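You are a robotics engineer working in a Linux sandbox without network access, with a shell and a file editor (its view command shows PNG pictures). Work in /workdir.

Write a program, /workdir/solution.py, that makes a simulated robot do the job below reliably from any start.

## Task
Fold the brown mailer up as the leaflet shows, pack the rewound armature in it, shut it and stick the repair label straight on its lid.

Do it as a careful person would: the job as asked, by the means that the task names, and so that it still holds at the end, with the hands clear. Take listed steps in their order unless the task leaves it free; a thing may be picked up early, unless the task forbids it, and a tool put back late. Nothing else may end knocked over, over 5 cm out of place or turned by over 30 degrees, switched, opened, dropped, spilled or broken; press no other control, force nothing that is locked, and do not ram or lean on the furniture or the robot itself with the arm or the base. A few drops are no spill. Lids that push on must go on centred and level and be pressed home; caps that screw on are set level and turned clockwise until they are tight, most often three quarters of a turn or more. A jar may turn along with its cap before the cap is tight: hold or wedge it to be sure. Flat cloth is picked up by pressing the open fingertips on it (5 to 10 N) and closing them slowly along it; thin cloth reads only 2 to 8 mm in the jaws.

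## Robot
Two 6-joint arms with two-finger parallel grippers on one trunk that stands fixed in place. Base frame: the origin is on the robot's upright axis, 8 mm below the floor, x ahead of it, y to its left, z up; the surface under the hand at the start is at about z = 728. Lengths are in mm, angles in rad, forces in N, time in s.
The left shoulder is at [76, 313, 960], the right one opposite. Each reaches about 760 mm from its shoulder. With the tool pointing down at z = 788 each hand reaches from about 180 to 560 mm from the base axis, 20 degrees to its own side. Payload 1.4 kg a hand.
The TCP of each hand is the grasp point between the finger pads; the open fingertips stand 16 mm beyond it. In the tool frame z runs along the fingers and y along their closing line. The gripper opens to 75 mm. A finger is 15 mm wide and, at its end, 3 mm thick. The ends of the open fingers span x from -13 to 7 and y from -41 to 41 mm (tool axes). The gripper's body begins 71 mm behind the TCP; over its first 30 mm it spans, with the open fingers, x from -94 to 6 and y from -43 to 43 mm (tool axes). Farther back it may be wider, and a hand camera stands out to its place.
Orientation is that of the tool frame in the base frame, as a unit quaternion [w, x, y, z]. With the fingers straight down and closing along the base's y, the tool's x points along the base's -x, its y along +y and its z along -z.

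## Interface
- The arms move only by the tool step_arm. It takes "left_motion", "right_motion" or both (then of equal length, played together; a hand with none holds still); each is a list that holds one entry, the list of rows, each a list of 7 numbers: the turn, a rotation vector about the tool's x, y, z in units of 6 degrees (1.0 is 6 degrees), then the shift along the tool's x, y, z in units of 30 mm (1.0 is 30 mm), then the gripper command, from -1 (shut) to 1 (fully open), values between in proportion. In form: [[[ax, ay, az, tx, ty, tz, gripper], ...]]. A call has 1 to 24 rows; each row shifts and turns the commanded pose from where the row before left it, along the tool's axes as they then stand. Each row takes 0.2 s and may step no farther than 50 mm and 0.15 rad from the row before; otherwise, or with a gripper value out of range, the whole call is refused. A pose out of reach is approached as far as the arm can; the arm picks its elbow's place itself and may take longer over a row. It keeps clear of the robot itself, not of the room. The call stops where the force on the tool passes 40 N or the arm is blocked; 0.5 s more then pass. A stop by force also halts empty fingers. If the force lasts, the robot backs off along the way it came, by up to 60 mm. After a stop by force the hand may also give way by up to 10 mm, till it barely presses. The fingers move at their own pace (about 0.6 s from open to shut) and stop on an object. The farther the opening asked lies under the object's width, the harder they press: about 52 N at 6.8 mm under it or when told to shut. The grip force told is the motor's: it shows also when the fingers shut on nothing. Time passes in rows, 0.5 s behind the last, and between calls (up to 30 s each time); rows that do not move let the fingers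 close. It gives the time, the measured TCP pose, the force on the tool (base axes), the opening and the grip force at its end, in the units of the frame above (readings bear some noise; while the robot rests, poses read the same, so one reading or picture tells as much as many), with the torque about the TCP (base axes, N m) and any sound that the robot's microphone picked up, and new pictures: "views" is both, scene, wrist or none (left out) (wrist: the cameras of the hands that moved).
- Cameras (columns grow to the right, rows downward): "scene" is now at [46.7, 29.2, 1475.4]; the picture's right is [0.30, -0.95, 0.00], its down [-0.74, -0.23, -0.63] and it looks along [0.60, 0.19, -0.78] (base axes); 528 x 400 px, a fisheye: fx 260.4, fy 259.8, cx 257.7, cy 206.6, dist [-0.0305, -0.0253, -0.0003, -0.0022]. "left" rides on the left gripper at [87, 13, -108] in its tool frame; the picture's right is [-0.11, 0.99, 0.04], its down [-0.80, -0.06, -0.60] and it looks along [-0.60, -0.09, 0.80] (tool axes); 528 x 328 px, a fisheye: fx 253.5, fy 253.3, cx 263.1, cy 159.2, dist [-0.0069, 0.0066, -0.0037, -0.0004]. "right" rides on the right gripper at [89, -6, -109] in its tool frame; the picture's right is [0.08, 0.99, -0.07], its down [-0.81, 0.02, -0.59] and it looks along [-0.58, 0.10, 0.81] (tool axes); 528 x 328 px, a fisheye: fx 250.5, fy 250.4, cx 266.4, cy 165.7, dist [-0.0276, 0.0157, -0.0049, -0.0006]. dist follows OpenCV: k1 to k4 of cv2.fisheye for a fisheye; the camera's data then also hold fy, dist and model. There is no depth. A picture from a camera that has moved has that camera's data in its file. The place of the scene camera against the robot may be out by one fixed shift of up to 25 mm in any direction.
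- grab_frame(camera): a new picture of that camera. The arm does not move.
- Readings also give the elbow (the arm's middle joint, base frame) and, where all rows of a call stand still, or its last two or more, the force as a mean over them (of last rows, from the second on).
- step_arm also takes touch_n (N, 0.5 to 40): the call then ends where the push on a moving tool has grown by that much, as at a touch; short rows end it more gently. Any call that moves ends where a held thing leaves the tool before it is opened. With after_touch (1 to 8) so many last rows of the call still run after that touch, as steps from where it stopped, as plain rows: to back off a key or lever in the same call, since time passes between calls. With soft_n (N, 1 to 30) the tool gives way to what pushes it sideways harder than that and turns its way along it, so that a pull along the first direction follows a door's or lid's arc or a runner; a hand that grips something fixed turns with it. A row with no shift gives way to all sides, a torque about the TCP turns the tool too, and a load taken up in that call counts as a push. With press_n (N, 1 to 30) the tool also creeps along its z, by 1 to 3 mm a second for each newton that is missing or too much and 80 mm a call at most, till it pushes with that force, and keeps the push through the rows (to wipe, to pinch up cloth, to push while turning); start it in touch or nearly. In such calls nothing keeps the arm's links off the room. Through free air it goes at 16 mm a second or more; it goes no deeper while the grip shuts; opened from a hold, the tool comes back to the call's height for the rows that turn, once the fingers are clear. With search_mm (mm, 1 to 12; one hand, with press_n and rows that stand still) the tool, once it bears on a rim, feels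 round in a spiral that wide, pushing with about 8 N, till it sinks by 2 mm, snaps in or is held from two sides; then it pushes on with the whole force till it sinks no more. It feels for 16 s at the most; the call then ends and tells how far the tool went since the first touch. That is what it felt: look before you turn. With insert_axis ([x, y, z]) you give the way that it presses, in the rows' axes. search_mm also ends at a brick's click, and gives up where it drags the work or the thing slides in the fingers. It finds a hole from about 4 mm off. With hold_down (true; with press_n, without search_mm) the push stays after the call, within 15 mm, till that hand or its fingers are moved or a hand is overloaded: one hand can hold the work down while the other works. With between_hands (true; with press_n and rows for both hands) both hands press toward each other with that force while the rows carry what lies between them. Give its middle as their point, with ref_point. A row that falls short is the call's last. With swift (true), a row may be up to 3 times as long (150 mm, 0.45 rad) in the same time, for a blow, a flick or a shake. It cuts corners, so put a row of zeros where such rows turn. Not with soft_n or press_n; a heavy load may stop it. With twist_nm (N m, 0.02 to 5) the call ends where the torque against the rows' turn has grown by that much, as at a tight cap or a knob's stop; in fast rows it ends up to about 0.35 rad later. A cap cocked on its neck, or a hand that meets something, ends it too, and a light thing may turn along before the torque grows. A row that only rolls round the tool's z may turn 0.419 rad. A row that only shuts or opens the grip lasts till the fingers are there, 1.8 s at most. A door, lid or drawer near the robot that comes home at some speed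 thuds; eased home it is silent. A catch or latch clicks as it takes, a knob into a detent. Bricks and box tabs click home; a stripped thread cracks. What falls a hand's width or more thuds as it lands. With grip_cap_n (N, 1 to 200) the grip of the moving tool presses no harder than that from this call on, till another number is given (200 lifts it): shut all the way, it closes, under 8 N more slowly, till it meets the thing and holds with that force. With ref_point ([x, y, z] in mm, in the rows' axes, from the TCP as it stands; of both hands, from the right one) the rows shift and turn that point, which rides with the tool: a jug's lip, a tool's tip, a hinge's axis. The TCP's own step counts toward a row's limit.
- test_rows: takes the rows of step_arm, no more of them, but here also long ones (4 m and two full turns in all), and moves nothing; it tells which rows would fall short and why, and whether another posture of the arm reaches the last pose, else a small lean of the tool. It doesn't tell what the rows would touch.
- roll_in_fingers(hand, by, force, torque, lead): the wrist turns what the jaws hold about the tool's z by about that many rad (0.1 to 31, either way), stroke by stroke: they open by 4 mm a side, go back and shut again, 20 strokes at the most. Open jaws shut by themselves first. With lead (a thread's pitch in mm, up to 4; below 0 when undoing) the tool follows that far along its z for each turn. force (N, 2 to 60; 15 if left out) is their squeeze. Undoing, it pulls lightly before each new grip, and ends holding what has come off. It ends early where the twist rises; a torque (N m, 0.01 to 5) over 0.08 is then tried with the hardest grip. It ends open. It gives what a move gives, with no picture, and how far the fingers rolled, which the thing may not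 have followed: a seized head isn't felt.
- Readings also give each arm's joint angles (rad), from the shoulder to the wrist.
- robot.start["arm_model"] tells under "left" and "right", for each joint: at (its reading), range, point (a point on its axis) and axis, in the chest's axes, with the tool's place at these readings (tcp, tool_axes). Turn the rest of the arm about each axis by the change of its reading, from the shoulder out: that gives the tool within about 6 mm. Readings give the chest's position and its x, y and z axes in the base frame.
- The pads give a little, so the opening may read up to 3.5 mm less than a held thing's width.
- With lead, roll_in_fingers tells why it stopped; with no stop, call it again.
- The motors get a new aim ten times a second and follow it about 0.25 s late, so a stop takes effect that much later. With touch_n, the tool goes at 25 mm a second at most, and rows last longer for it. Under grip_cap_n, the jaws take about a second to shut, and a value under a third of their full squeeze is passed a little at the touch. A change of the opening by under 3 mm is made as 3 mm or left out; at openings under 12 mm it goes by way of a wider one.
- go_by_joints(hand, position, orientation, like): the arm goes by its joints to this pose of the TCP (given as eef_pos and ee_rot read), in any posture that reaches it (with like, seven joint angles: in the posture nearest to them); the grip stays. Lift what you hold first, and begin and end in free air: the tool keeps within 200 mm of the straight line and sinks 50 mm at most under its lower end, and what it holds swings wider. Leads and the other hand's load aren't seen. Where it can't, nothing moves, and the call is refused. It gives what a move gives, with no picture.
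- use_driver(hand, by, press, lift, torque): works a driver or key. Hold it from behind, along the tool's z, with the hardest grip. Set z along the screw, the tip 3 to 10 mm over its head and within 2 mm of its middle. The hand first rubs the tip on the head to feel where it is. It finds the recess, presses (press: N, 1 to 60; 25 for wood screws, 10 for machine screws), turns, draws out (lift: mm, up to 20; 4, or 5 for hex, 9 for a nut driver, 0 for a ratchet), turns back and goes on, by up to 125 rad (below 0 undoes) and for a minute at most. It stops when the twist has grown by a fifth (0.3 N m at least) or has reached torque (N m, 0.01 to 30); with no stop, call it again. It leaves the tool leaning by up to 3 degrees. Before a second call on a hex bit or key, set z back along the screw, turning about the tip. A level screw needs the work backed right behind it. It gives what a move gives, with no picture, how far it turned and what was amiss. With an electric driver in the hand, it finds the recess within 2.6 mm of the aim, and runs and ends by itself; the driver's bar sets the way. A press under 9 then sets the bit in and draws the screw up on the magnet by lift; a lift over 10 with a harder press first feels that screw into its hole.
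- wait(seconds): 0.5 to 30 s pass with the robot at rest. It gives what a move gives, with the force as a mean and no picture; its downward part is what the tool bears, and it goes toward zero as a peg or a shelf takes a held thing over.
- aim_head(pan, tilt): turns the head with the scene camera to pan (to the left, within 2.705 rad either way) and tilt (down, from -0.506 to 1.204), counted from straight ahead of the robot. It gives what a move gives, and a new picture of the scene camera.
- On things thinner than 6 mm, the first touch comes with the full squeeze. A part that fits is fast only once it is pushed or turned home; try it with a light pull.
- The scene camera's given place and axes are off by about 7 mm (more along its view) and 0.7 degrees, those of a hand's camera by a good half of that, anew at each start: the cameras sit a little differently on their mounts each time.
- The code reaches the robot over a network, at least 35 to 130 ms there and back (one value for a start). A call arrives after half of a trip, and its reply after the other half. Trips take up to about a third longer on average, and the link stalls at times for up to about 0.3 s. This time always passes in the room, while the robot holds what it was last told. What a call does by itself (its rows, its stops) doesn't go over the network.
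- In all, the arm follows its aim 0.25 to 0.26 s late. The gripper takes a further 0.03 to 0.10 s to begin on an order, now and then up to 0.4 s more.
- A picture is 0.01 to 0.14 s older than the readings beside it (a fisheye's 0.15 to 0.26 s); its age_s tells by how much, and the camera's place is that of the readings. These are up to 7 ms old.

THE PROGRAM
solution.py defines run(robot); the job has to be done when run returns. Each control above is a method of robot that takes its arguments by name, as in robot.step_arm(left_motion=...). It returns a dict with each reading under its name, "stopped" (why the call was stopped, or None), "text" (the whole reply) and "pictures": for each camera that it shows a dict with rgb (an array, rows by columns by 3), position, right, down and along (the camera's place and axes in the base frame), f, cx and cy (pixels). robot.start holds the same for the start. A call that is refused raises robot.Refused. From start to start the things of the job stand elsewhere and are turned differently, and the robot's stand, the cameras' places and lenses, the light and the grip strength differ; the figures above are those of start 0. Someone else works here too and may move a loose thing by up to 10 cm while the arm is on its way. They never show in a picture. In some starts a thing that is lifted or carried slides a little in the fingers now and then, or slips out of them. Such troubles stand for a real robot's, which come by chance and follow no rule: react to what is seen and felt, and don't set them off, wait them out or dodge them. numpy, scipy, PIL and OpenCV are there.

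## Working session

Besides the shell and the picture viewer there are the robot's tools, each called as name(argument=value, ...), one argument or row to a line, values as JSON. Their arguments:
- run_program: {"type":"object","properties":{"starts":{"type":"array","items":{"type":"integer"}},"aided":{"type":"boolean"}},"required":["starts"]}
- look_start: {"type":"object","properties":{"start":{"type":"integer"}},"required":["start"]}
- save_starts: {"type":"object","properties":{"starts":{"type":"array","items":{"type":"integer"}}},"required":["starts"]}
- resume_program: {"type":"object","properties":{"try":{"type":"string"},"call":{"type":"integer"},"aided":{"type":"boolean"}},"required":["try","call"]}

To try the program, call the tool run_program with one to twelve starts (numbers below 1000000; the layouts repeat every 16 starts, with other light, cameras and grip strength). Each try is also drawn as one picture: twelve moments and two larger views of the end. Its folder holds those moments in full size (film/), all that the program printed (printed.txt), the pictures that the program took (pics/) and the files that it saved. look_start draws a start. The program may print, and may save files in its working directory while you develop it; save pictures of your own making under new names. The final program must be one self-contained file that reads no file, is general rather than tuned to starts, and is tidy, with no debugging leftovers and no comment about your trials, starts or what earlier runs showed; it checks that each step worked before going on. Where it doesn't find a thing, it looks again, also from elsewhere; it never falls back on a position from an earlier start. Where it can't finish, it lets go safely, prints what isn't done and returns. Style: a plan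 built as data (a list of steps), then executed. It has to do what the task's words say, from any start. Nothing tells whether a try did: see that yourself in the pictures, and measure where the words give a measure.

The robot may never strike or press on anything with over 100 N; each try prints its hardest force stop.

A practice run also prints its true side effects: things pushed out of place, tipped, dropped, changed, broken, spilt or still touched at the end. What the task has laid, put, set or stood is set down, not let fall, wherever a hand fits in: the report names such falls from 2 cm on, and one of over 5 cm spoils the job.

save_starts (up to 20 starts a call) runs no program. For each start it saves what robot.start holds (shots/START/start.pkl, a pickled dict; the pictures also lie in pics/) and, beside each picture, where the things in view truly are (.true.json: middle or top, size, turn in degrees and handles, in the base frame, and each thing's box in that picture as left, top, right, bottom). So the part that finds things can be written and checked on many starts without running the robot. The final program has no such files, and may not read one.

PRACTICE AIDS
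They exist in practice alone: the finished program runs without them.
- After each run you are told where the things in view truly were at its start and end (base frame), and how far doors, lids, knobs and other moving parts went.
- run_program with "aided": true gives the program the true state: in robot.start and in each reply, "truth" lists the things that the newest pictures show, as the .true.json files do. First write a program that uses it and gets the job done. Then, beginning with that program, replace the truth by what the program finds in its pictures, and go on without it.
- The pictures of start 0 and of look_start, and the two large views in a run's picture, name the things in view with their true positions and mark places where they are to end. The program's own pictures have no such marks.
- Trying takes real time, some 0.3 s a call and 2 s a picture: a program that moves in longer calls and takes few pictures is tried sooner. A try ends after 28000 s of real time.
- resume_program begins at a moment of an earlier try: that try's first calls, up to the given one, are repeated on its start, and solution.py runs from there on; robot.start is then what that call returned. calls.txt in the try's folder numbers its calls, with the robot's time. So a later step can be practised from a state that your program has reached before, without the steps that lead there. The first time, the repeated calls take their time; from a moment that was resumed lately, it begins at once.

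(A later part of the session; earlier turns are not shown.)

```bash
cd /workdir && cat src/e_track.py src/f_things.py src/g_job.py
```

```text
# ---------------------------------------------------------------- following the mailer while it is folded

NAMES = list(PANELS)
CORNERS = [np.array([(x, y, z) for x, y in panel.outline for z in (0, CARD)]) for panel in PANELS.values()]
EDGE_POINTS, EDGE_NORMALS, EDGE_FREE = (np.concatenate(part) for part in zip(*MARKS.values()))
EDGE_OWNERS = np.concatenate([np.full(len(points), k) for k, (points, _, _) in enumerate(MARKS.values())])
HALF = 260                                           # half the side of the maps below, at 1 mm a cell


def panel_map():
    cells = np.full((2 * HALF, 2 * HALF), 255, np.uint8)
    for k, panel in enumerate(PANELS.values()):
        cv2.fillPoly(cells, [np.int32(np.round(panel.outline)) + HALF], k)
    return cells


PANEL_MAP = panel_map()


class CloseUp:
    """A view redrawn without the lens's bend, centred on a point, with 1 mm to a pixel at that point."""

    def __init__(self, view, point, stuff=card):
        along = unit(point - view.pose.p)
        right = unit(np.cross(view.pose.R[:, 1], along))
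        self.pose = Pose(view.pose.p, np.c_[right, np.cross(along, right), along])
        self.focus = max(150.0, norm(point - view.pose.p))
        self.weight = min(1.0, 300 / self.focus)
        rows, columns = np.mgrid[-HALF:HALF, -HALF:HALF]
        pixels = view.project(self.pose(np.dstack([columns, rows, np.full(rows.shape, self.focus)])))
        self.evidence = view.sample(pixels, stuff(view))
        for corners in view.fingers:
            hidden = cv2.convexHull(np.int32(np.clip(self.project(corners), -9999, 9999)))
            cv2.fillConvexPoly(self.evidence, hidden, 0)
        self.inner = np.float32(ndimage.minimum_filter(self.evidence, 7) > 0)
        self.shade = view.sample(pixels, np.log(view.smooth[..., :2].sum(axis=2) + 30))

    def project(self, points):
        local = (points - self.pose.p) @ self.pose.R
        return HALF + self.focus * local[..., :2] / np.maximum(local[..., 2:], 10)

    def outline_score(self, slabs):
        """How much more card than background the slabs cover."""
        mask = np.zeros(self.evidence.shape, np.uint8)
        for corners in slabs:
            cv2.fillConvexPoly(mask, cv2.convexHull(np.int32(16 * self.project(corners))), 1, shift=4)
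        return cv2.mean(self.evidence, mask)[0] * cv2.countNonZero(mask)

    def edge_score(self, origins, axes):
        """How well the panels' visible edges lie on changes of shade within the card."""
        R, eye = axes[EDGE_OWNERS], self.pose.p
        points = origins[EDGE_OWNERS] + np.einsum("nij,nj->ni", R, EDGE_POINTS)
        outward, face = np.einsum("nij,nj->ni", R, EDGE_NORMALS), R[:, :, 2]
        rays = points - eye
        corner = -np.sign((rays * outward).sum(axis=1) * (rays * face).sum(axis=1))
        points = points + (CARD / 2 * corner * EDGE_FREE)[:, None] * face
        eyes, flat_rays = np.einsum("kij,ki->kj", axes, eye - origins)[:, None], (points - eye) @ axes
        share = (CARD / 2 - eyes[..., 2]) / (flat_rays[..., 2] + 1e-9)
        x, y = (np.clip(eyes[..., k] + share * flat_rays[..., k] + HALF + 0.5, 0, 2 * HALF - 1).astype(int)
                for k in (0, 1))
        seen = ~((PANEL_MAP[y, x] == np.arange(len(axes))[:, None]) & (share > 0) & (share < 0.98)).any(axis=0)
        pixels = self.project(points[seen])
        tangents = self.project(points[seen] + np.cross(outward[seen], face[seen])) - pixels
        lengths = np.linalg.norm(tangents, axis=1) + 1e-6
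        across = 1.2 * np.c_[-tangents[:, 1], tangents[:, 0]] / lengths[:, None]
        sides = np.float32([pixels + across, pixels - across])
        shade, inner = (cv2.remap(image, sides, None, cv2.INTER_LINEAR) for image in (self.shade, self.inner))
        step = (np.tanh(abs(shade[0] - shade[1]) / 0.15) - 0.25) * inner.min(axis=0)
        return float(step @ np.minimum(lengths, 1.0))


def climb(score, best, low, high, steps):
    """The values between low and high that score best: by sweeps, then by a cloud of trials that shrinks."""
    for k in 2 * list(range(len(best))):
        trials = np.tile(best, (int((high[k] - low[k]) / steps[k]) + 2, 1))
        trials[1:, k] = np.linspace(low[k], high[k], len(trials) - 1)
        best = max(trials, key=score)
    dice, spread = np.random.default_rng(0), np.diag((0.6 * steps) ** 2)
    for _ in range(12):
        trials = dice.multivariate_normal(best, spread, 24)
        elite = np.array(sorted(trials, key=score)[-5:])
        spread = 0.6 * spread + 0.4 * (elite - best).T @ (elite - best) / len(elite)
        best = elite.mean(axis=0)
    return best


def likeness(close_ups, box, folds):
    poses = [box * pose for pose in panel_poses(folds).values()]
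    slabs = [pose(corners) for pose, corners in zip(poses, CORNERS)]
    origins, axes = np.array([pose.p for pose in poses]), np.array([pose.R for pose in poses])
    return sum(view.weight * (view.outline_score(slabs) + 10 * view.edge_score(origins, axes)) for view in close_ups)


def fit_mailer(views, box, folds, ranges, reach=12.0):
    """The mailer's pose and folds that explain the views best; ranges names the creases that may have moved."""
    close_ups = [CloseUp(view, box((0, 10, 45))) for view in views]

    def unpack(x):
        return flat_pose(x[-3], x[-2], box.p[2], x[-1]), {**folds, **dict(zip(ranges, x))}

    place, slack = vec(*box.p[:2], box.yaw), vec(reach, reach, 3 + reach / 4)
    low, high = np.array([*ranges.values(), *zip(place - slack, place + slack)]).T
    guess = np.clip(vec(*(folds.get(name, 0) for name in ranges), *place), low, high)
    steps = vec(*[3] * len(ranges), *np.maximum(slack / 12, (3, 3, 1.5)))
    return unpack(climb(lambda x: likeness(close_ups, *unpack(x)), guess, low, high, steps))


# ---------------------------------------------------------------- finding the things

CELL = 4.0
GRID = np.dstack(np.meshgrid(np.arange(0, 900, CELL), np.arange(-760, 760, CELL), indexing="ij"))
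FEEDER_HEIGHT = 75.0
CORE = 18.0                                          # the armature's greatest radius


def oblong(x0, x1, half_width):
    return [(x0, half_width), (x1, half_width), (x1, -half_width), (x0, -half_width)]


LABEL = oblong(-33, 33, 35)                          # x leads from the label's foot to its head
FEEDER = oblong(-9, 109, 60)                         # in the label's frame

# How a thing looks from above: its height, the least fit that counts, and patches of
# (stuff, weight, outlines, outlines left out).
Look = namedtuple("Look", "height least patches")
BLANK_LOOK = Look(CARD, 0.25, [(card, 1.0, [panel.outline for panel in PANELS.values()], [])])
ARMATURE_LOOK = Look(CORE, 0.61, [
    (not_bench, 0.1, [oblong(-40, 38, 13), oblong(38, 58, 7)], []),
    (not_bench, -0.4, [oblong(-95, 95, 36)], [oblong(-50, 45, 23), oblong(45, 66, 17), oblong(-80, 80, 11)]),
    (dark_grey, 0.2, [oblong(-24, 20, 10), oblong(43, 56, 5)], []),
    (copper, -0.1, [oblong(-18, 14, 10)], []),
    (copper, 0.2, [oblong(-40, -31, 9), oblong(27, 36, 9)], [])])
LABEL_LOOK = Look(FEEDER_HEIGHT, 0.74, [
    (paper, 0.4, [oblong(-28, 28, 30)], []),
    (slate, 0.4, [oblong(-5, 105, 56)], [oblong(-40, 40, 42)]),
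    (not_bench, -0.2, [oblong(0, 130, 100)], [oblong(-40, 115, 80)])])


def top_view(view, image, z):
    return view.sample(view.project(np.dstack([GRID, np.full(GRID.shape[:2], z)])), image)


def paint(shape, outlines, origin):
    """A mask of the outlines on a grid of cells whose first one lies at origin."""
    mask = np.zeros(shape, np.uint8)
    for outline in outlines:
        cv2.fillPoly(mask, [np.int32(16 * (np.array(outline)[:, :2] - origin)[:, ::-1] / CELL)], 1, shift=4)
    return mask


def cells_near(point, radius):
    return np.linalg.norm(GRID - point[:2], axis=2) < radius


def spot(view, look, level, region, yaws=range(-180, 180, 5)):
    """The pose within a region of cells at which a thing best fits the view, and how well, from -1 to 1."""
    height, _, patches = look
    half = int(max(norm(corner) for patch in patches for outline in patch[2] for corner in outline) / CELL) + 1
    seen = np.ones(view.rgb.shape[:2], np.float32)
    for corners in view.links + view.fingers:
        cv2.fillConvexPoly(seen, cv2.convexHull(np.int32(view.project(corners))), 0)
    maps = {stuff: np.pad(top_view(view, seen * stuff(view), level + height), half) for stuff, *_ in patches}
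    found = []
    for yaw in yaws:
        scores = np.where(region, 0.0, -2.0)
        for stuff, weight, *outlines in patches:
            inside, left_out = (paint([2 * half + 1] * 2, [outline @ turn(Z, -yaw)[:2, :2] for outline in part],
                                      -half * CELL) for part in outlines)
            mask = np.float32(inside > left_out)
            scores = scores + cv2.matchTemplate(maps[stuff], mask, cv2.TM_CCORR) * weight / mask.sum()
        cell = np.unravel_index(scores.argmax(), scores.shape)
        found.append((flat_pose(*GRID[cell], level, yaw), scores[cell]))
    return max(found, key=lambda item: item[1])


def depth_within(region):
    """For each cell how far inside the region it lies; less than 0 outside."""
    return CELL * (ndimage.distance_transform_edt(region) - ndimage.distance_transform_edt(~region))


class Bench:
    """Where the bench is, and how far each place on it is from the things that are not to be touched."""

    def __init__(self, view, box, armature, label):
        self.level = box.p[2]
        green = ndimage.binary_opening(top_view(view, not_bench(view), self.level) < -0.3, iterations=2)
        loose = self.cover([box(corners[::2]) for corners in CORNERS] + [laid(armature, oblong(-80, 80, 25))])
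        free = ndimage.binary_closing(green | ndimage.binary_dilation(loose, iterations=5), iterations=4)
        parts = ndimage.label(free)[0]
        top = self.cover([cv2.convexHull(np.float32(GRID[green & (parts == np.median(parts[loose]))]))[:, 0]])
        self.support = depth_within(top)
        standing = ndimage.binary_opening(top & ~free, iterations=5)
        standing |= self.cover([laid(label, FEEDER), laid(label, LABEL)])
        self.clearance = depth_within(~standing)

    def room_for(self, poses):
        """How far a hand at these poses keeps from the things that stand on the bench."""
        points = np.vstack([pose(HAND_HULL) for pose in poses])
        low = points[:, 2] < self.level + FEEDER_HEIGHT + 20
        return self.least(self.clearance, points[low]) if low.any() else np.inf

    @staticmethod
    def cover(outlines):
        return paint(GRID.shape[:2], outlines, GRID[0, 0]) > 0

    @staticmethod
    def least(field, points):
        cells = (np.atleast_2d(points)[:, :2] - GRID[0, 0]) / CELL
        return ndimage.map_coordinates(field, cells.T, order=1, mode="nearest").min()


def laid(pose, outline):
    return pose([(x, y, 0) for x, y in outline])


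# ---------------------------------------------------------------- what the robot knows, and how it looks

NEAREST = 190.0                                      # nearer than this, the robot's plate hides the bench
CLEAR = 120.0                                        # above the bench, over all that lies or stands on it

# Places from which to search: the left hand's (the right one's is mirrored), and the head's pan and tilt.
LOOKOUTS = [((260, 440, 1000), 0.0, 1.05), ((290, 290, 1000), 0.0, 1.05), ((380, 440, 960), 0.0, 0.9)]

# Heading, pitch and roll of the right hand (the left one's are mirrored), and its distance from the blank.
FEW_SHOTS = [(0, 0, 10, 170), (45, 30, 0, 150), (95, 15, -10, 130), (0, 10, 40, 150)]
MANY_SHOTS = [(0, 0, 0, 130), (0, -10, 20, 100), (-35, 0, 35, 130), (0, 0, 55, 170), (0, 25, 45, 160), (0, 30, 0, 110),
              (45, 45, 0, 140), (45, 0, 0, 95), (95, 10, -30, 115), (95, 25, 0, 105), (95, 55, 0, 165),
              (130, 20, -35, 130)]


def require(condition, complaint):
    if not condition:
        raise Trouble(complaint)


def reaching(arm, point, axes):
    """The axes for a hand at point, leant outward if that is far off and inward if it is near the plate."""
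    out = (point - 240 * axes[:, 2] - arm.points[0]) * (1, 1, 0)
    return turn(np.cross(out, Z), max(0, norm(out) - 440) / 4.2) @ turn(Y, np.clip((260 - point[0]) / 3, 0, 25)) @ axes


class Job(Rig):
    """The robot and its knowledge of the things."""

    def __init__(self, robot):
        super().__init__(robot)
        self.level = robot.start["chest position"][2] - 240.0      # a guess until the hands' cameras have seen it
        self.head = Pose()                                         # from the scene camera's told pose to its true one
        self.bench_tints = None                                    # the bench's tints against grey
        self.bench_seen = defaultdict(list)                        # and as each camera has shown them
        self.box = self.armature = self.label = self.bench = None
        self.sideways = self.facing = None                         # the two poses at which the mailer is worked
        self.label_held = None                                     # the hand's pose on the label that it holds
        self.label_laid = False
        self.folds = {}
        self.lid_bent = 0.0                                        # how far the lid's crease has been bent yet
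        self.within_reach = (cells_near(self.left.points[0], 690) | cells_near(self.right.points[0], 690)) \
            & (GRID[..., 0] > NEAREST)

    def view(self, arm=None):
        """A new picture by that arm's camera, or else by the scene camera."""
        name = arm.name if arm else "scene"
        view = View(self.robot.grab_frame(camera=name)["pictures"][name])
        self.bench_seen[name].append(view.bench_tints()[:2])
        bench = np.median(self.bench_seen[name], axis=0)
        if arm:
            view.pose = mounted(arm.pose, arm.reading.inverse() * view.told, arm.errors["camera"])
            view.fingers = arm.fingers()
        else:
            view.pose = self.head * view.told
            view.links = self.left.links() + self.right.links()
            self.bench_tints = bench - view.foot_tints()[:2]       # the robot's grey plate shows at its foot
        view.balance(bench - self.bench_tints, self.bench_tints)
        return view

    def raised(self, aim):
        return Aim(Pose(np.maximum(aim.pose.p, (-np.inf, -np.inf, self.level + CLEAR)), aim.pose.R), ZERO, aim.gap)

    def travel(self, aims):
        """Take arms to their aims by a way that is clear of the things on the bench."""
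        self.move({arm: [self.raised(arm.aim), self.raised(aim), aim] for arm, aim in aims.items()}, 220)

    def swing(self, arm, aim):
        """Rise, and go to an aim that is far round from the last one, with all joints turning evenly."""
        first, last, start = arm.aim_q, arm.solve_afresh(aim.pose)[0], self.raised(arm.aim)
        way = [Pose(start.pose.toward(aim.pose, share).p, arm.true_pose(first + share * (last - first)).R)
               for share in np.linspace(0.125, 0.875, 7)]
        self.move({arm: [start, *map(Aim, way), aim]}, 200)

    def touch_down(self, aims, force=2.5):
        """Lower arms onto the bench at their aims; gives for each how far above its aim it came to rest."""
        self.move({arm: aim._replace(force=-force * Z) for arm, aim in aims.items()}, 30)
        return {arm: float(np.clip(arm.pose.p[2] - aim.pose.p[2], -8, 8)) for arm, aim in aims.items()}

    def parked(self, arm):
        gap = 0 if arm is self.right and self.label_held else 75
        return Aim(Pose((330, arm.side * 330, self.level + 175), hand(-arm.side * 15)), gap=gap)

    def park(self, *arms):
        self.travel({arm: self.parked(arm) for arm in arms})

    def let_go(self):
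        """Ease off, open the fingers and draw both hands back; one may have to wait for the other."""
        for back in (80, 30, 0):
            for arm in self.arms:
                if norm(arm.pose.p - self.parked(arm).pose.p) < 20:
                    continue
                gap = min(75.0, arm.gap + 20) if arm.gap > 1 else 0.0
                with suppress(Trouble, self.robot.Refused):
                    self.move({arm: [Aim(arm.pose), Aim(arm.pose, gap=gap), Aim(arm.pose * Pose(-back * Z))]},
                              80, grip_cap_n=200)
                    self.swing(arm, self.parked(arm))

    def search(self, *looks):
        """A view from above that shows all these things, and their poses."""
        for (x, y, z), pan, tilt in LOOKOUTS:
            self.travel({arm: Aim(Pose((x, arm.side * y, z), hand(-arm.side * 30)), gap=75) for arm in self.arms})
            self.take(self.robot.aim_head(pan=pan, tilt=tilt))
            view = self.view()
            found = [spot(view, look, self.level, self.within_reach) for look in looks]
            note("search", [round(float(score), 2) for _, score in found])  # DEV
            if all(score > look.least for (_, score), look in zip(found, looks)):
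                return view, *(pose for pose, _ in found)
        raise Trouble("a thing was not found on the bench")

    def survey(self):
        """Find the flat blank, the armature, the label and the free room on the bench."""
        view, self.box, self.armature, self.label = self.search(BLANK_LOOK, ARMATURE_LOOK, LABEL_LOOK)
        self.box = fit_mailer([view], self.box, {}, {})[0]
        self.bench = Bench(view, self.box, self.armature, self.label)

    def find_blank(self):
        view = self.view()
        box, score = spot(view, BLANK_LOOK, self.level, cells_near(self.box.p, 250))
        require(score > 0.2, "the blank was lost from sight")
        self.box = fit_mailer([view], box, {}, {})[0]
        return view

    def look(self, arms, ranges):
        self.fit([self.view(arm) for arm in (None, *arms)], ranges)

    def fit(self, views, ranges):
        """Learn the mailer's pose, and the angles of the creases in ranges."""
        roughly = fit_mailer(views, self.box, self.folds, {}, reach=120)[0]
        start = roughly if moved_by(roughly, self.box) > 14 else self.box
        self.box, self.folds = fit_mailer(views, start, self.folds, ranges)
        report(self, " look")  # DEV

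    def calibrate(self, looks):
        """Look at the flat blank from several sides, to learn where it and the hands truly are."""
        self.find_blank()
        shots, before = [], self.box
        target = before((0, 20, 0))
        target[0] = np.clip(400, target[0] - 50, target[0] + 90)
        for arm in self.arms:
            for heading, pitch, roll, distance in looks:
                pose = Pose(target, hand(-arm.side * heading, pitch, -arm.side * roll)) * Pose(-distance * Z)
                self.move({arm: Aim(pose, gap=75)}, 200, pause=2)
                view = self.view(arm)
                box, score = spot(view, BLANK_LOOK, self.level, cells_near(before.p, 80), before.yaw + vec(-5, 0, 5))
                shot = Shot(arm, arm.q, arm.reading.inverse() * view.told, sight_blank(view, box))
                if shot.sighting.found > 0.15:
                    shots.append(shot)
            self.park(arm)
            require(sum(shot.arm is arm for shot in shots) > 0.6 * len(looks), "the blank was not seen well")
        view = self.find_blank()
        require(moved_by(before, self.box) < 6, "the blank was moved")
        box, errors, misfit = fit_errors(self.arms, shots, self.box)
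        note("calib", len(shots), misfit)  # DEV
        require(misfit < 4, "the views of the blank do not agree")
        self.head = box * sight_blank(view, self.box, (0.01, 0.01, 0.01, 12, 12, 12)).pose * view.told.inverse()
        self.box, self.level = box, box.p[2]
        for arm in self.arms:
            arm.set_errors(errors[arm])


def moved_by(a, b):
    """How far the ends of the mailer are apart in two poses."""
    return norm(a.p - b.p) + 2 * abs(wrap(a.yaw - b.yaw))
```

```bash
cd /workdir && cat src/h_place.py src/i_walls.py
```

```text
# ---------------------------------------------------------------- making room

MIDDLE = vec(0, 22, 0)                               # of the flat blank, which lies within 232 of it
RING = [(245 * cos(angle), 22 + 245 * sin(angle)) for angle in range(0, 360, 5)]


def dots(x0, x1, y0, y1):
    return [(x, y) for x in np.linspace(x0, x1, 15) for y in np.linspace(y0, y1, 15)]


# The long walls are folded with the lid to the robot's left, all else with the lid away from it. For each:
# the handiest pose, the room needed among things that stand, and the room needed among things that lie.
Station = namedtuple("Station", "x y yaw room low_room")
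SIDEWAYS = Station(352, -45, -14, RING + dots(-90, 130, -290, -100), RING + dots(-40, 90, 240, 295))
FACING = Station(395, 10, -84, dots(-325, 325, -95, 95) + dots(-290, 290, 95, 130) + dots(-200, 200, 130, 170),
                 dots(-285, 285, -90, 110))


def best_place(job, station):
    """The pose nearest to the station's own that has room."""
    def cost(pose):
        short = min(15, job.bench.least(job.bench.clearance, laid(pose, station.room)))
        loose = min(60, job.bench.least(job.bench.support, pose.p))
        return norm((pose.p[:2] - station[:2]) * (5, 1)) - 40 * short - 10 * loose

    return min((flat_pose(station.x + dx, station.y + dy, job.level, station.yaw)
                for dx in range(-30, 41, 10) for dy in range(-150, 211, 10)), key=cost)


def wake(job):
    for arm in job.arms:
        job.jump(arm, Pose(arm.pose.p + 5 * Z, arm.pose.R))
    job.survey()


def learn_roughly(job):
    job.calibrate(FEW_SHOTS)


def learn_exactly(job):
    job.calibrate(MANY_SHOTS)
    job.facing.p[2] = job.level


def clear_way(job):
    """Choose where to fold, and set the armature aside if it lies there."""
    job.survey()
    job.sideways, job.facing = best_place(job, SIDEWAYS), best_place(job, FACING)
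    note("places", job.sideways.p, job.facing.p)  # DEV
    sweep = np.vstack([job.box(BLANK_POINTS), laid(job.sideways, SIDEWAYS.low_room)])
    used = job.bench.cover([cv2.convexHull(np.float32(points[:, :2]))[:, 0]
                            for points in (sweep, laid(job.facing, FACING.low_room))])
    room = depth_within(~used)
    axis = [(x, 0) for x in range(-80, 81, 20)]
    if job.bench.least(room, laid(job.armature, axis)) > CORE:
        return
    room = np.minimum.reduce([room, job.bench.clearance, job.bench.support])

    def cost(pose):
        free = min(45, job.bench.least(room, laid(pose, axis)))
        return norm(pose.p - job.armature.p) + abs(pose.p[0] - 370) + 0.5 * abs(wrap(pose.yaw - 90, 180)) - 50 * free

    aside = min((flat_pose(x, y, job.level, yaw) for x in range(290, 520, 20) for y in range(-560, 561, 20)
                 for yaw in (-45, 0, 45, 90)), key=cost)
    note("aside", aside.p, aside.yaw, job.bench.least(room, laid(aside, axis)))  # DEV
    set_armature_aside(job, aside)


def opposite_pairs(sense):
    """Opposite points beside the blank, for the left and the right hand, by which it can be turned in that sense.
    Notches are worth more than straight edges."""
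    notches = [[(141, -53, 0), (-141, 53, 0)], [(0, -99, 0), (92, 192, 0)],
               [(141, -53, 0), (-92, 192, 0)], [(-141, -53, 0), (92, 192, 0)]]
    edges = [[(141, 158, 0), (-141, 158, 0)], [(141, 58, 0), (-141, 53, 0)],
             [(45, -109, 0), (45, 252, 0)], [(-45, -109, 0), (-45, 252, 0)]]
    return [(np.array(pair[::order]) * (sense, 1, 1), 6 * (pair in notches))
            for pair in notches + edges for order in (1, -1)]


def with_lead_in(way):
    """The pairs of a way, and a wider pair before and after it."""
    first, last = (pair + 18 * np.outer((1, -1), unit(pair[0] - pair[1])) for pair in way[[0, -1]])
    return np.array([first, *way, last])


def sliding(job, arm, points):
    """The poses of a hand on a way along the bench, turned so that it keeps clear, and by how much it does."""
    choices = []
    for heading in (15, -25, 55, 90):
        poses = [Pose(point, reaching(arm, point, turn(X, -12 * arm.side) @ hand(-arm.side * heading))) for point in points]
        choices.append((poses, job.bench.room_for(poses)))
        if choices[-1][1] > 35:
            break
    return max(choices, key=lambda choice: choice[1])


def plan_slide(job, goal):
    """The ways of both hands' fingertips, as rows of pairs of points, that bring the blank nearest to goal."""
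    start = job.box * Pose(MIDDLE)
    twist = start.twist_to(goal * Pose(MIDDLE))
    pairs = opposite_pairs(math.copysign(1, twist[2]))
    if norm(twist[3:]) > 50:                                     # there is room to turn it only at the goal
        twist[:3], pairs = 0, opposite_pairs(1) + opposite_pairs(-1)

    def merit(way, worth):
        points = with_lead_in(way).reshape(-1, 3)
        room = min(sliding(job, arm, points[k::2])[1] for k, arm in enumerate(job.arms))
        margins = (3 * (job.bench.least(job.bench.support, points) - 20), 3 * (room - 20),
                   540 - np.linalg.norm((way - [arm.points[0] for arm in job.arms])[..., :2], axis=2).max(),
                   (way[:, 0, 1] - way[:, 1, 1]).min() - 215, way[..., 0].min() - 235)
        return worth + np.minimum(margins, 0).sum() + 0.01 * min(margins)

    choices = [(np.array([start.nudged(part * twist)(pair - MIDDLE) for part in np.linspace(0, share, 9)]),
                worth + 30 * share) for pair, worth in pairs for share in np.linspace(0.15, 1, 18)]
    return max(choices, key=lambda choice: merit(*choice))[0]


def slide_blank(job, goal):
    """Set the shut fingertips on the bench in two opposite notches of the blank, and carry it along between them."""
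    way = plan_slide(job, goal)
    ways = {arm: sliding(job, arm, with_lead_in(way)[:, k])[0][1:-1] for k, arm in enumerate(job.arms)}

    def beside(arm, k, off=0.0, height=0.0, down=0.0, inward=0.0, onward=0.0):
        pose = ways[arm][k]
        out = unit((pose.p - way[k].mean(axis=0)) * (1, 1, 0))
        force = onward * unit(np.gradient([each.p for each in ways[arm]], axis=0)[k]) - inward * out - down * Z
        return Aim(Pose(off * out + height * Z) * pose, force, 0)

    job.travel({arm: beside(arm, 0, 18, 25) for arm in job.arms})
    for arm, rise in job.touch_down({arm: beside(arm, 0, 18) for arm in job.arms}, 4).items():
        ways[arm] = [Pose(rise * Z) * pose for pose in ways[arm]]
    job.move({arm: [beside(arm, 0, down=4, inward=4),
                    *(beside(arm, k, down=4, inward=3, onward=2.5) for k in range(len(way)))] for arm in job.arms}, 70)
    line = unit(way[-1, 0] - way[-1, 1])
    for _ in range(3):                                           # friction holds the soft wrists back
        lags = np.array([(arm.aim.pose.p - arm.pose.p) * (1, 1, 0) for arm in job.arms])
        lags -= np.outer((lags - lags.mean(axis=0)) @ line, line)
        if max(map(norm, lags)) < 4:
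            break
        more = [lag / max(5, norm(lag) / 2.5) + np.clip(-5 - arm.push()[2], 0, 4) * Z for arm, lag in zip(job.arms, lags)]
        note("push", *(a.push() for a in job.arms))  # DEV
        job.move({arm: arm.aim._replace(force=arm.aim.force + force) for arm, force in zip(job.arms, more)})
    job.move({arm: [beside(arm, -1, 8), beside(arm, -1, 14, 25)] for arm in job.arms}, 70)
    job.park(*job.arms)


def turn_sideways(job):
    for tolerance in range(10, 32, 2):
        job.find_blank()
        note(*job.box.p[:2].astype(int), int(job.box.yaw))  # DEV
        if moved_by(job.box, job.sideways) < tolerance:
            return
        slide_blank(job, job.sideways)
    raise Trouble("the blank could not be slid into place")


# ---------------------------------------------------------------- the front and back walls

LEFT, RIGHT = -1, 1
MIDWAY = 25.0                                        # the x at which the long walls are worked
STANDING = {"front": (55, 110), "back": (55, 110)}


class End:
    """One end of the mailer, with the arm on that side. Work is written for the right end and mirrored for the left."""

    def __init__(self, job, side):
        self.job, self.side = job, side
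        self.arm = job.right if side == RIGHT else job.left

    def at(self, point, axes, force=ZERO, gap=None, torque=ZERO):
        """An aim that is given in the mailer's frame."""
        box, mirror = self.job.box, vec(self.side, 1, 1)
        pose = Pose(mirror * point, mirror[:, None] * axes * (1, self.side, 1))
        return Aim(box * pose, box.R @ (mirror * force), gap, box.R @ (self.side * mirror * torque))

    def tips(self, offset=ZERO):
        return self.job.box.inverse()(self.arm.pose(offset)) * (self.side, 1, 1)


def press_down(job, arm, at, x, y, axes, force):
    job.move({arm: [at((x, y, 90), axes, gap=0), at((x, y, 20), axes)]})
    job.move({arm: [at((x, y, 4), axes), at((x, y, 4), axes, -force * Z)]}, 30)


def push_against(job, arm, aims, holder, hold, share, speed):
    """Move arm through aims while the holder takes up a share of their sideways force."""
    job.move({arm: aims, holder: [hold._replace(force=hold.force - share * aim.force * (1, 1, 0)) for aim in aims]}, speed)


def swung(name, angle):
    return hinge((*PANELS[name].point, CARD / 2), PANELS[name].axis, angle)


def tipped(angle):
    """The floor, tipped up about the back crease."""
    return swung("back", -angle)


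def lift_front_edge(job, force, height):
    """One finger presses on the front edge, toward the back crease, and carries it up; it then stays off the bench."""
    (left, right), end, gap = job.arms, End(job, RIGHT), 20.0
    edge = FRONT_Y - WALL

    def finger(point, push=ZERO, lean=10.0):
        axes = hand(0, 0, lean)
        return end.at(point + axes[:, 1] * gap / 2, axes, push, gap)

    job.move({right: [finger(vec(MIDWAY, edge - 8, z)) for z in (40, 12)]})
    job.move({right: [finger(vec(MIDWAY, edge - 8, 0)), finger(vec(MIDWAY, edge - 8, 0), -3 * Z),
                      finger(vec(MIDWAY, edge, 0), 3 * (Y - Z))]}, 30)
    hold = left.aim
    push_against(job, right, [finger(vec(MIDWAY, edge + 2, 0), force * Y - 3 * Z)], left, hold, 0.45, 150)
    met = end.tips(-gap / 2 * Y)[1]
    require(abs(met - edge) < 14, "the finger missed the front edge")
    arc = [finger(tipped(angle)((MIDWAY, met, 0)), tipped(angle).R @ (force * Y + 2 * Z), 10 + max(0, angle - 30) / 4)
           for angle in np.linspace(0, height, 10)]
    push_against(job, right, arc, left, hold, 0.45, 80)
    job.move({right: [finger(tipped(share * height)((MIDWAY, met - off, 0)))
                      for share, off in ((0.8, 0), (0.6, 6), (0.5, 30))], left: hold}, 100)
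    peek(job, "free")  # DEV


def holding_front(job, floor, wall, force=ZERO, torque=0.0, gap=0.0):
    """The right hand's aim on the front wall, at that angle to the tipped floor; force acts at the crease."""
    frame = tipped(floor) * swung("front", wall)
    tips = frame((MIDWAY, FRONT_Y - WALL + 35, CARD / 2))
    lever = frame((MIDWAY, FRONT_Y, CARD / 2)) - tips
    return End(job, RIGHT).at(tips, frame.R @ hand(0, 0, 90), force, gap, np.cross(lever, force) - torque * X)


PINNING = hand(0, 0, -35)


def pin_floor(job):
    """The left hand holds the floor down, which the lid's weight would tip up."""
    at = End(job, RIGHT).at
    job.move({job.left: at((MIDWAY, 120, 160), PINNING)})
    press_down(job, job.left, at, MIDWAY, 25, PINNING, 15)


def raise_front(job):
    """Get a finger under the front wall, grip it, and break the back and front creases."""
    (left, right), at, slant = job.arms, End(job, RIGHT).at, hand(0, 0, -45)
    job.travel({right: at((MIDWAY, -130, 110), hand(0), gap=75), left: at((MIDWAY, 70, 120), slant, gap=0)})
    press_down(job, left, at, MIDWAY, 70, slant, 16)
    job.look([right], {})
    lift_front_edge(job, 11, 36)

    def scoop(floor, depth, gap, force=ZERO, z=0.0):
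        axes = hand(0, 0, 55)
        point = tipped(floor)((MIDWAY, FRONT_Y - WALL + depth, z)) + axes[:, 1] * gap / 2
        return at(point, axes, tipped(floor).R @ force, gap)

    job.move({right: [scoop(0, -25, 50, z=40), scoop(0, -15, 50, z=10)]})
    bench = 2.5 + job.touch_down({right: scoop(0, -15, 50, z=2.5)})[right]
    job.move({right: scoop(0, -15, 50, z=bench + 4)})
    job.settle(right, within=1.5)
    job.move({right: scoop(0, 9, 50, z=bench + 4)}, 60)
    note("bench", bench, job.box.inverse()(right.pose.p - right.aim.pose.p + job.box.p))  # DEV
    job.move({right: [scoop(8, 15, 45, (0, 2, 1.5)), scoop(20, 25, 30, (0, 1.5, 2)), scoop(35, 35, 14, (0, 0.5, 1))]}, 60)
    job.move({right: holding_front(job, 35, 0)}, grip_cap_n=25)
    job.grip(right, 25)
    require(holds_card(right), "the front wall was missed")
    job.move({right: [holding_front(job, floor, 0, tipped(floor).R @ Z * lift)
                      for floor, lift in ((50, 1), (65, 1.4), (50, 0.5), (40, 0))]}, 100)
    job.move({left: [at((MIDWAY, y, z), slant) for y, z in ((70, 4), (90, 130), (270, 150))]})
    job.move({right: [holding_front(job, 40 - wall, wall, -down * Z, torque)
                      for wall, down, torque in ((10, 3, 200), (20, 5, 300), (30, 5, 200), (40, 5, 100))]}, 80)
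    job.move({right: [holding_front(job, 0, wall, -7 * Z, 2 * wall) for wall in (60, 75, 90, 100)]}, 100)
    job.move({right: [holding_front(job, 0, wall, -4 * Z, 4 * (wall - 48)) for wall in (80, 60, 48)]}, 100)
    pin_floor(job)
    job.move({right: holding_front(job, 0, 48, gap=25)}, 100, grip_cap_n=200)
    job.move({right: Aim(right.aim.pose * Pose(-50 * Z))})
    job.folds.update(front=47, back=21)


def holds_card(arm):
    return 0.8 < arm.gap < 7


def inspect_sideways(job, ranges):
    at = End(job, RIGHT).at
    job.move({job.right: at((-20, -190, 130), hand(20, 0, 25), gap=75),
              job.left: at((-30, 215, 150), hand(-35, 10, -25), gap=75)}, 200)
    job.look(job.arms, ranges)


def crease_walls(job):
    """Fold both long walls far beyond upright and hold them there, so that they spring back to about upright."""
    (left, right), at = job.arms, End(job, RIGHT).at
    from_front, from_behind = hand(0, 0, 58), hand(0, 0, -50)

    def on_front(angle, radius, moment):
        frame = swung("front", angle)
        return at(frame((MIDWAY, FRONT_Y - radius, -2.5)), from_front, frame.R @ Z * moment / radius, 0)

    def on_back(angle, radius, moment):
        frame = swung("back", angle)
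        return at(frame((MIDWAY, BACK_Y + radius, -2.5)), from_behind, frame.R @ Z * moment / radius, 0)

    job.move({right: at((MIDWAY, -135, 60), from_front, gap=0)})
    front = job.folds["front"]
    job.move({right: [on_front(front - 22, 78, 0), on_front(front - 13, 48, 0)]})
    push_against(job, right, [on_front(*stage) for stage in (
        (50, 48, 0), (70, 48, 80), (90, 48, 170), (105, 48, 210), (120, 45, 240), (135, 42, 270), (143, 40, 350),
        (148, 38, 420))], left, left.aim, 0.4, 80)
    job.move({right: right.aim._replace(force=job.box.R @ vec(0, 3.5, -11))})
    under = 0.4 * (END_Y - BACK_Y) * sin(job.folds["back"])
    job.move({left: [at((MIDWAY, 25, 4), PINNING), at((MIDWAY, 70, 90), PINNING),
                     *(at((MIDWAY, y, z), from_behind) for y, z in ((265, 140), (265, under), (215, under)))]})
    peek(job, "under")  # DEV
    push_against(job, left, [on_back(*stage) for stage in (
        (22, 180, 0), (40, 175, 80), (55, 150, 110), (65, 90, 130), (75, 50, 150), (90, 50, 180), (105, 50, 210),
        (120, 50, 240), (130, 48, 250), (137, 46, 270))], right, right.aim, 0.6, 100)

    def bearing_down(angle, down, forward):
        return on_back(angle, 44, 0)._replace(force=job.box.R @ vec(0, -forward, -down))

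    job.move({left: bearing_down(136, 6, 2.5)})
    peek(job, "both")  # DEV
    stop = on_front(90, 9, 0)._replace(force=job.box.R @ Y * 2.5)
    job.move({right: [*(on_front(*stage) for stage in ((135, 38, 150), (110, 25, 50), (90, 12, 0))), stop]}, 80)
    job.move({left: [bearing_down(142, 9, 3.3), bearing_down(147, 12, 3.8), bearing_down(150, 14, 4)]}, 40)
    job.robot.wait(seconds=12)
    peek(job, "down")  # DEV
    job.move({left: [on_back(*stage) for stage in ((135, 44, 150), (110, 48, 50), (90, 50, 0), (55, 60, 0))],
              right: [on_front(90, 9, 0), on_front(90, 9, 0), on_front(30, 25, 0), on_front(15, 90, 0)]}, 80)
    job.move({left: at((MIDWAY, 170, 60), from_behind)})
    job.folds.update(front=85, back=85)
    inspect_sideways(job, {"front": (30, 110), "back": (15, 110)})
    require(min(job.folds["front"], job.folds["back"]) > 68, "a wall did not stay up")


def slide_mailer(job, goal):
    """Take the mailer by its standing front wall and slide it to goal."""
    left = job.left
    held = swung("front", job.folds["front"] - 90) * Pose((-30, FRONT_Y, 40), hand(0, 15))
    job.park(job.right)
    job.move({left: [Aim(job.box * Pose((-40, -15, 170), hand(0, 15))), Aim(job.box * held * Pose(-40 * Z), gap=36)]})
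    job.settle(left, within=1.5)
    job.move({left: Aim(job.box * held)}, 80)
    job.grip(left, 25)
    require(holds_card(left), "the front wall was missed")
    job.move({left: [Aim(job.box.toward(goal, share) * held, -Z) for share in np.linspace(0, 1, 6)]}, 100)
    job.box = goal
    job.move({left: Aim(goal * held, gap=30)}, 100, grip_cap_n=200)
    job.move({left: Aim(goal * held * Pose(-80 * Z))})


def turn_to_face(job):
    job.move({job.left: [End(job, RIGHT).at((-30, y, 235), hand(0, 15, roll)) for y, roll in ((180, -20), (0, -10))]})
    slide_mailer(job, job.facing)
```

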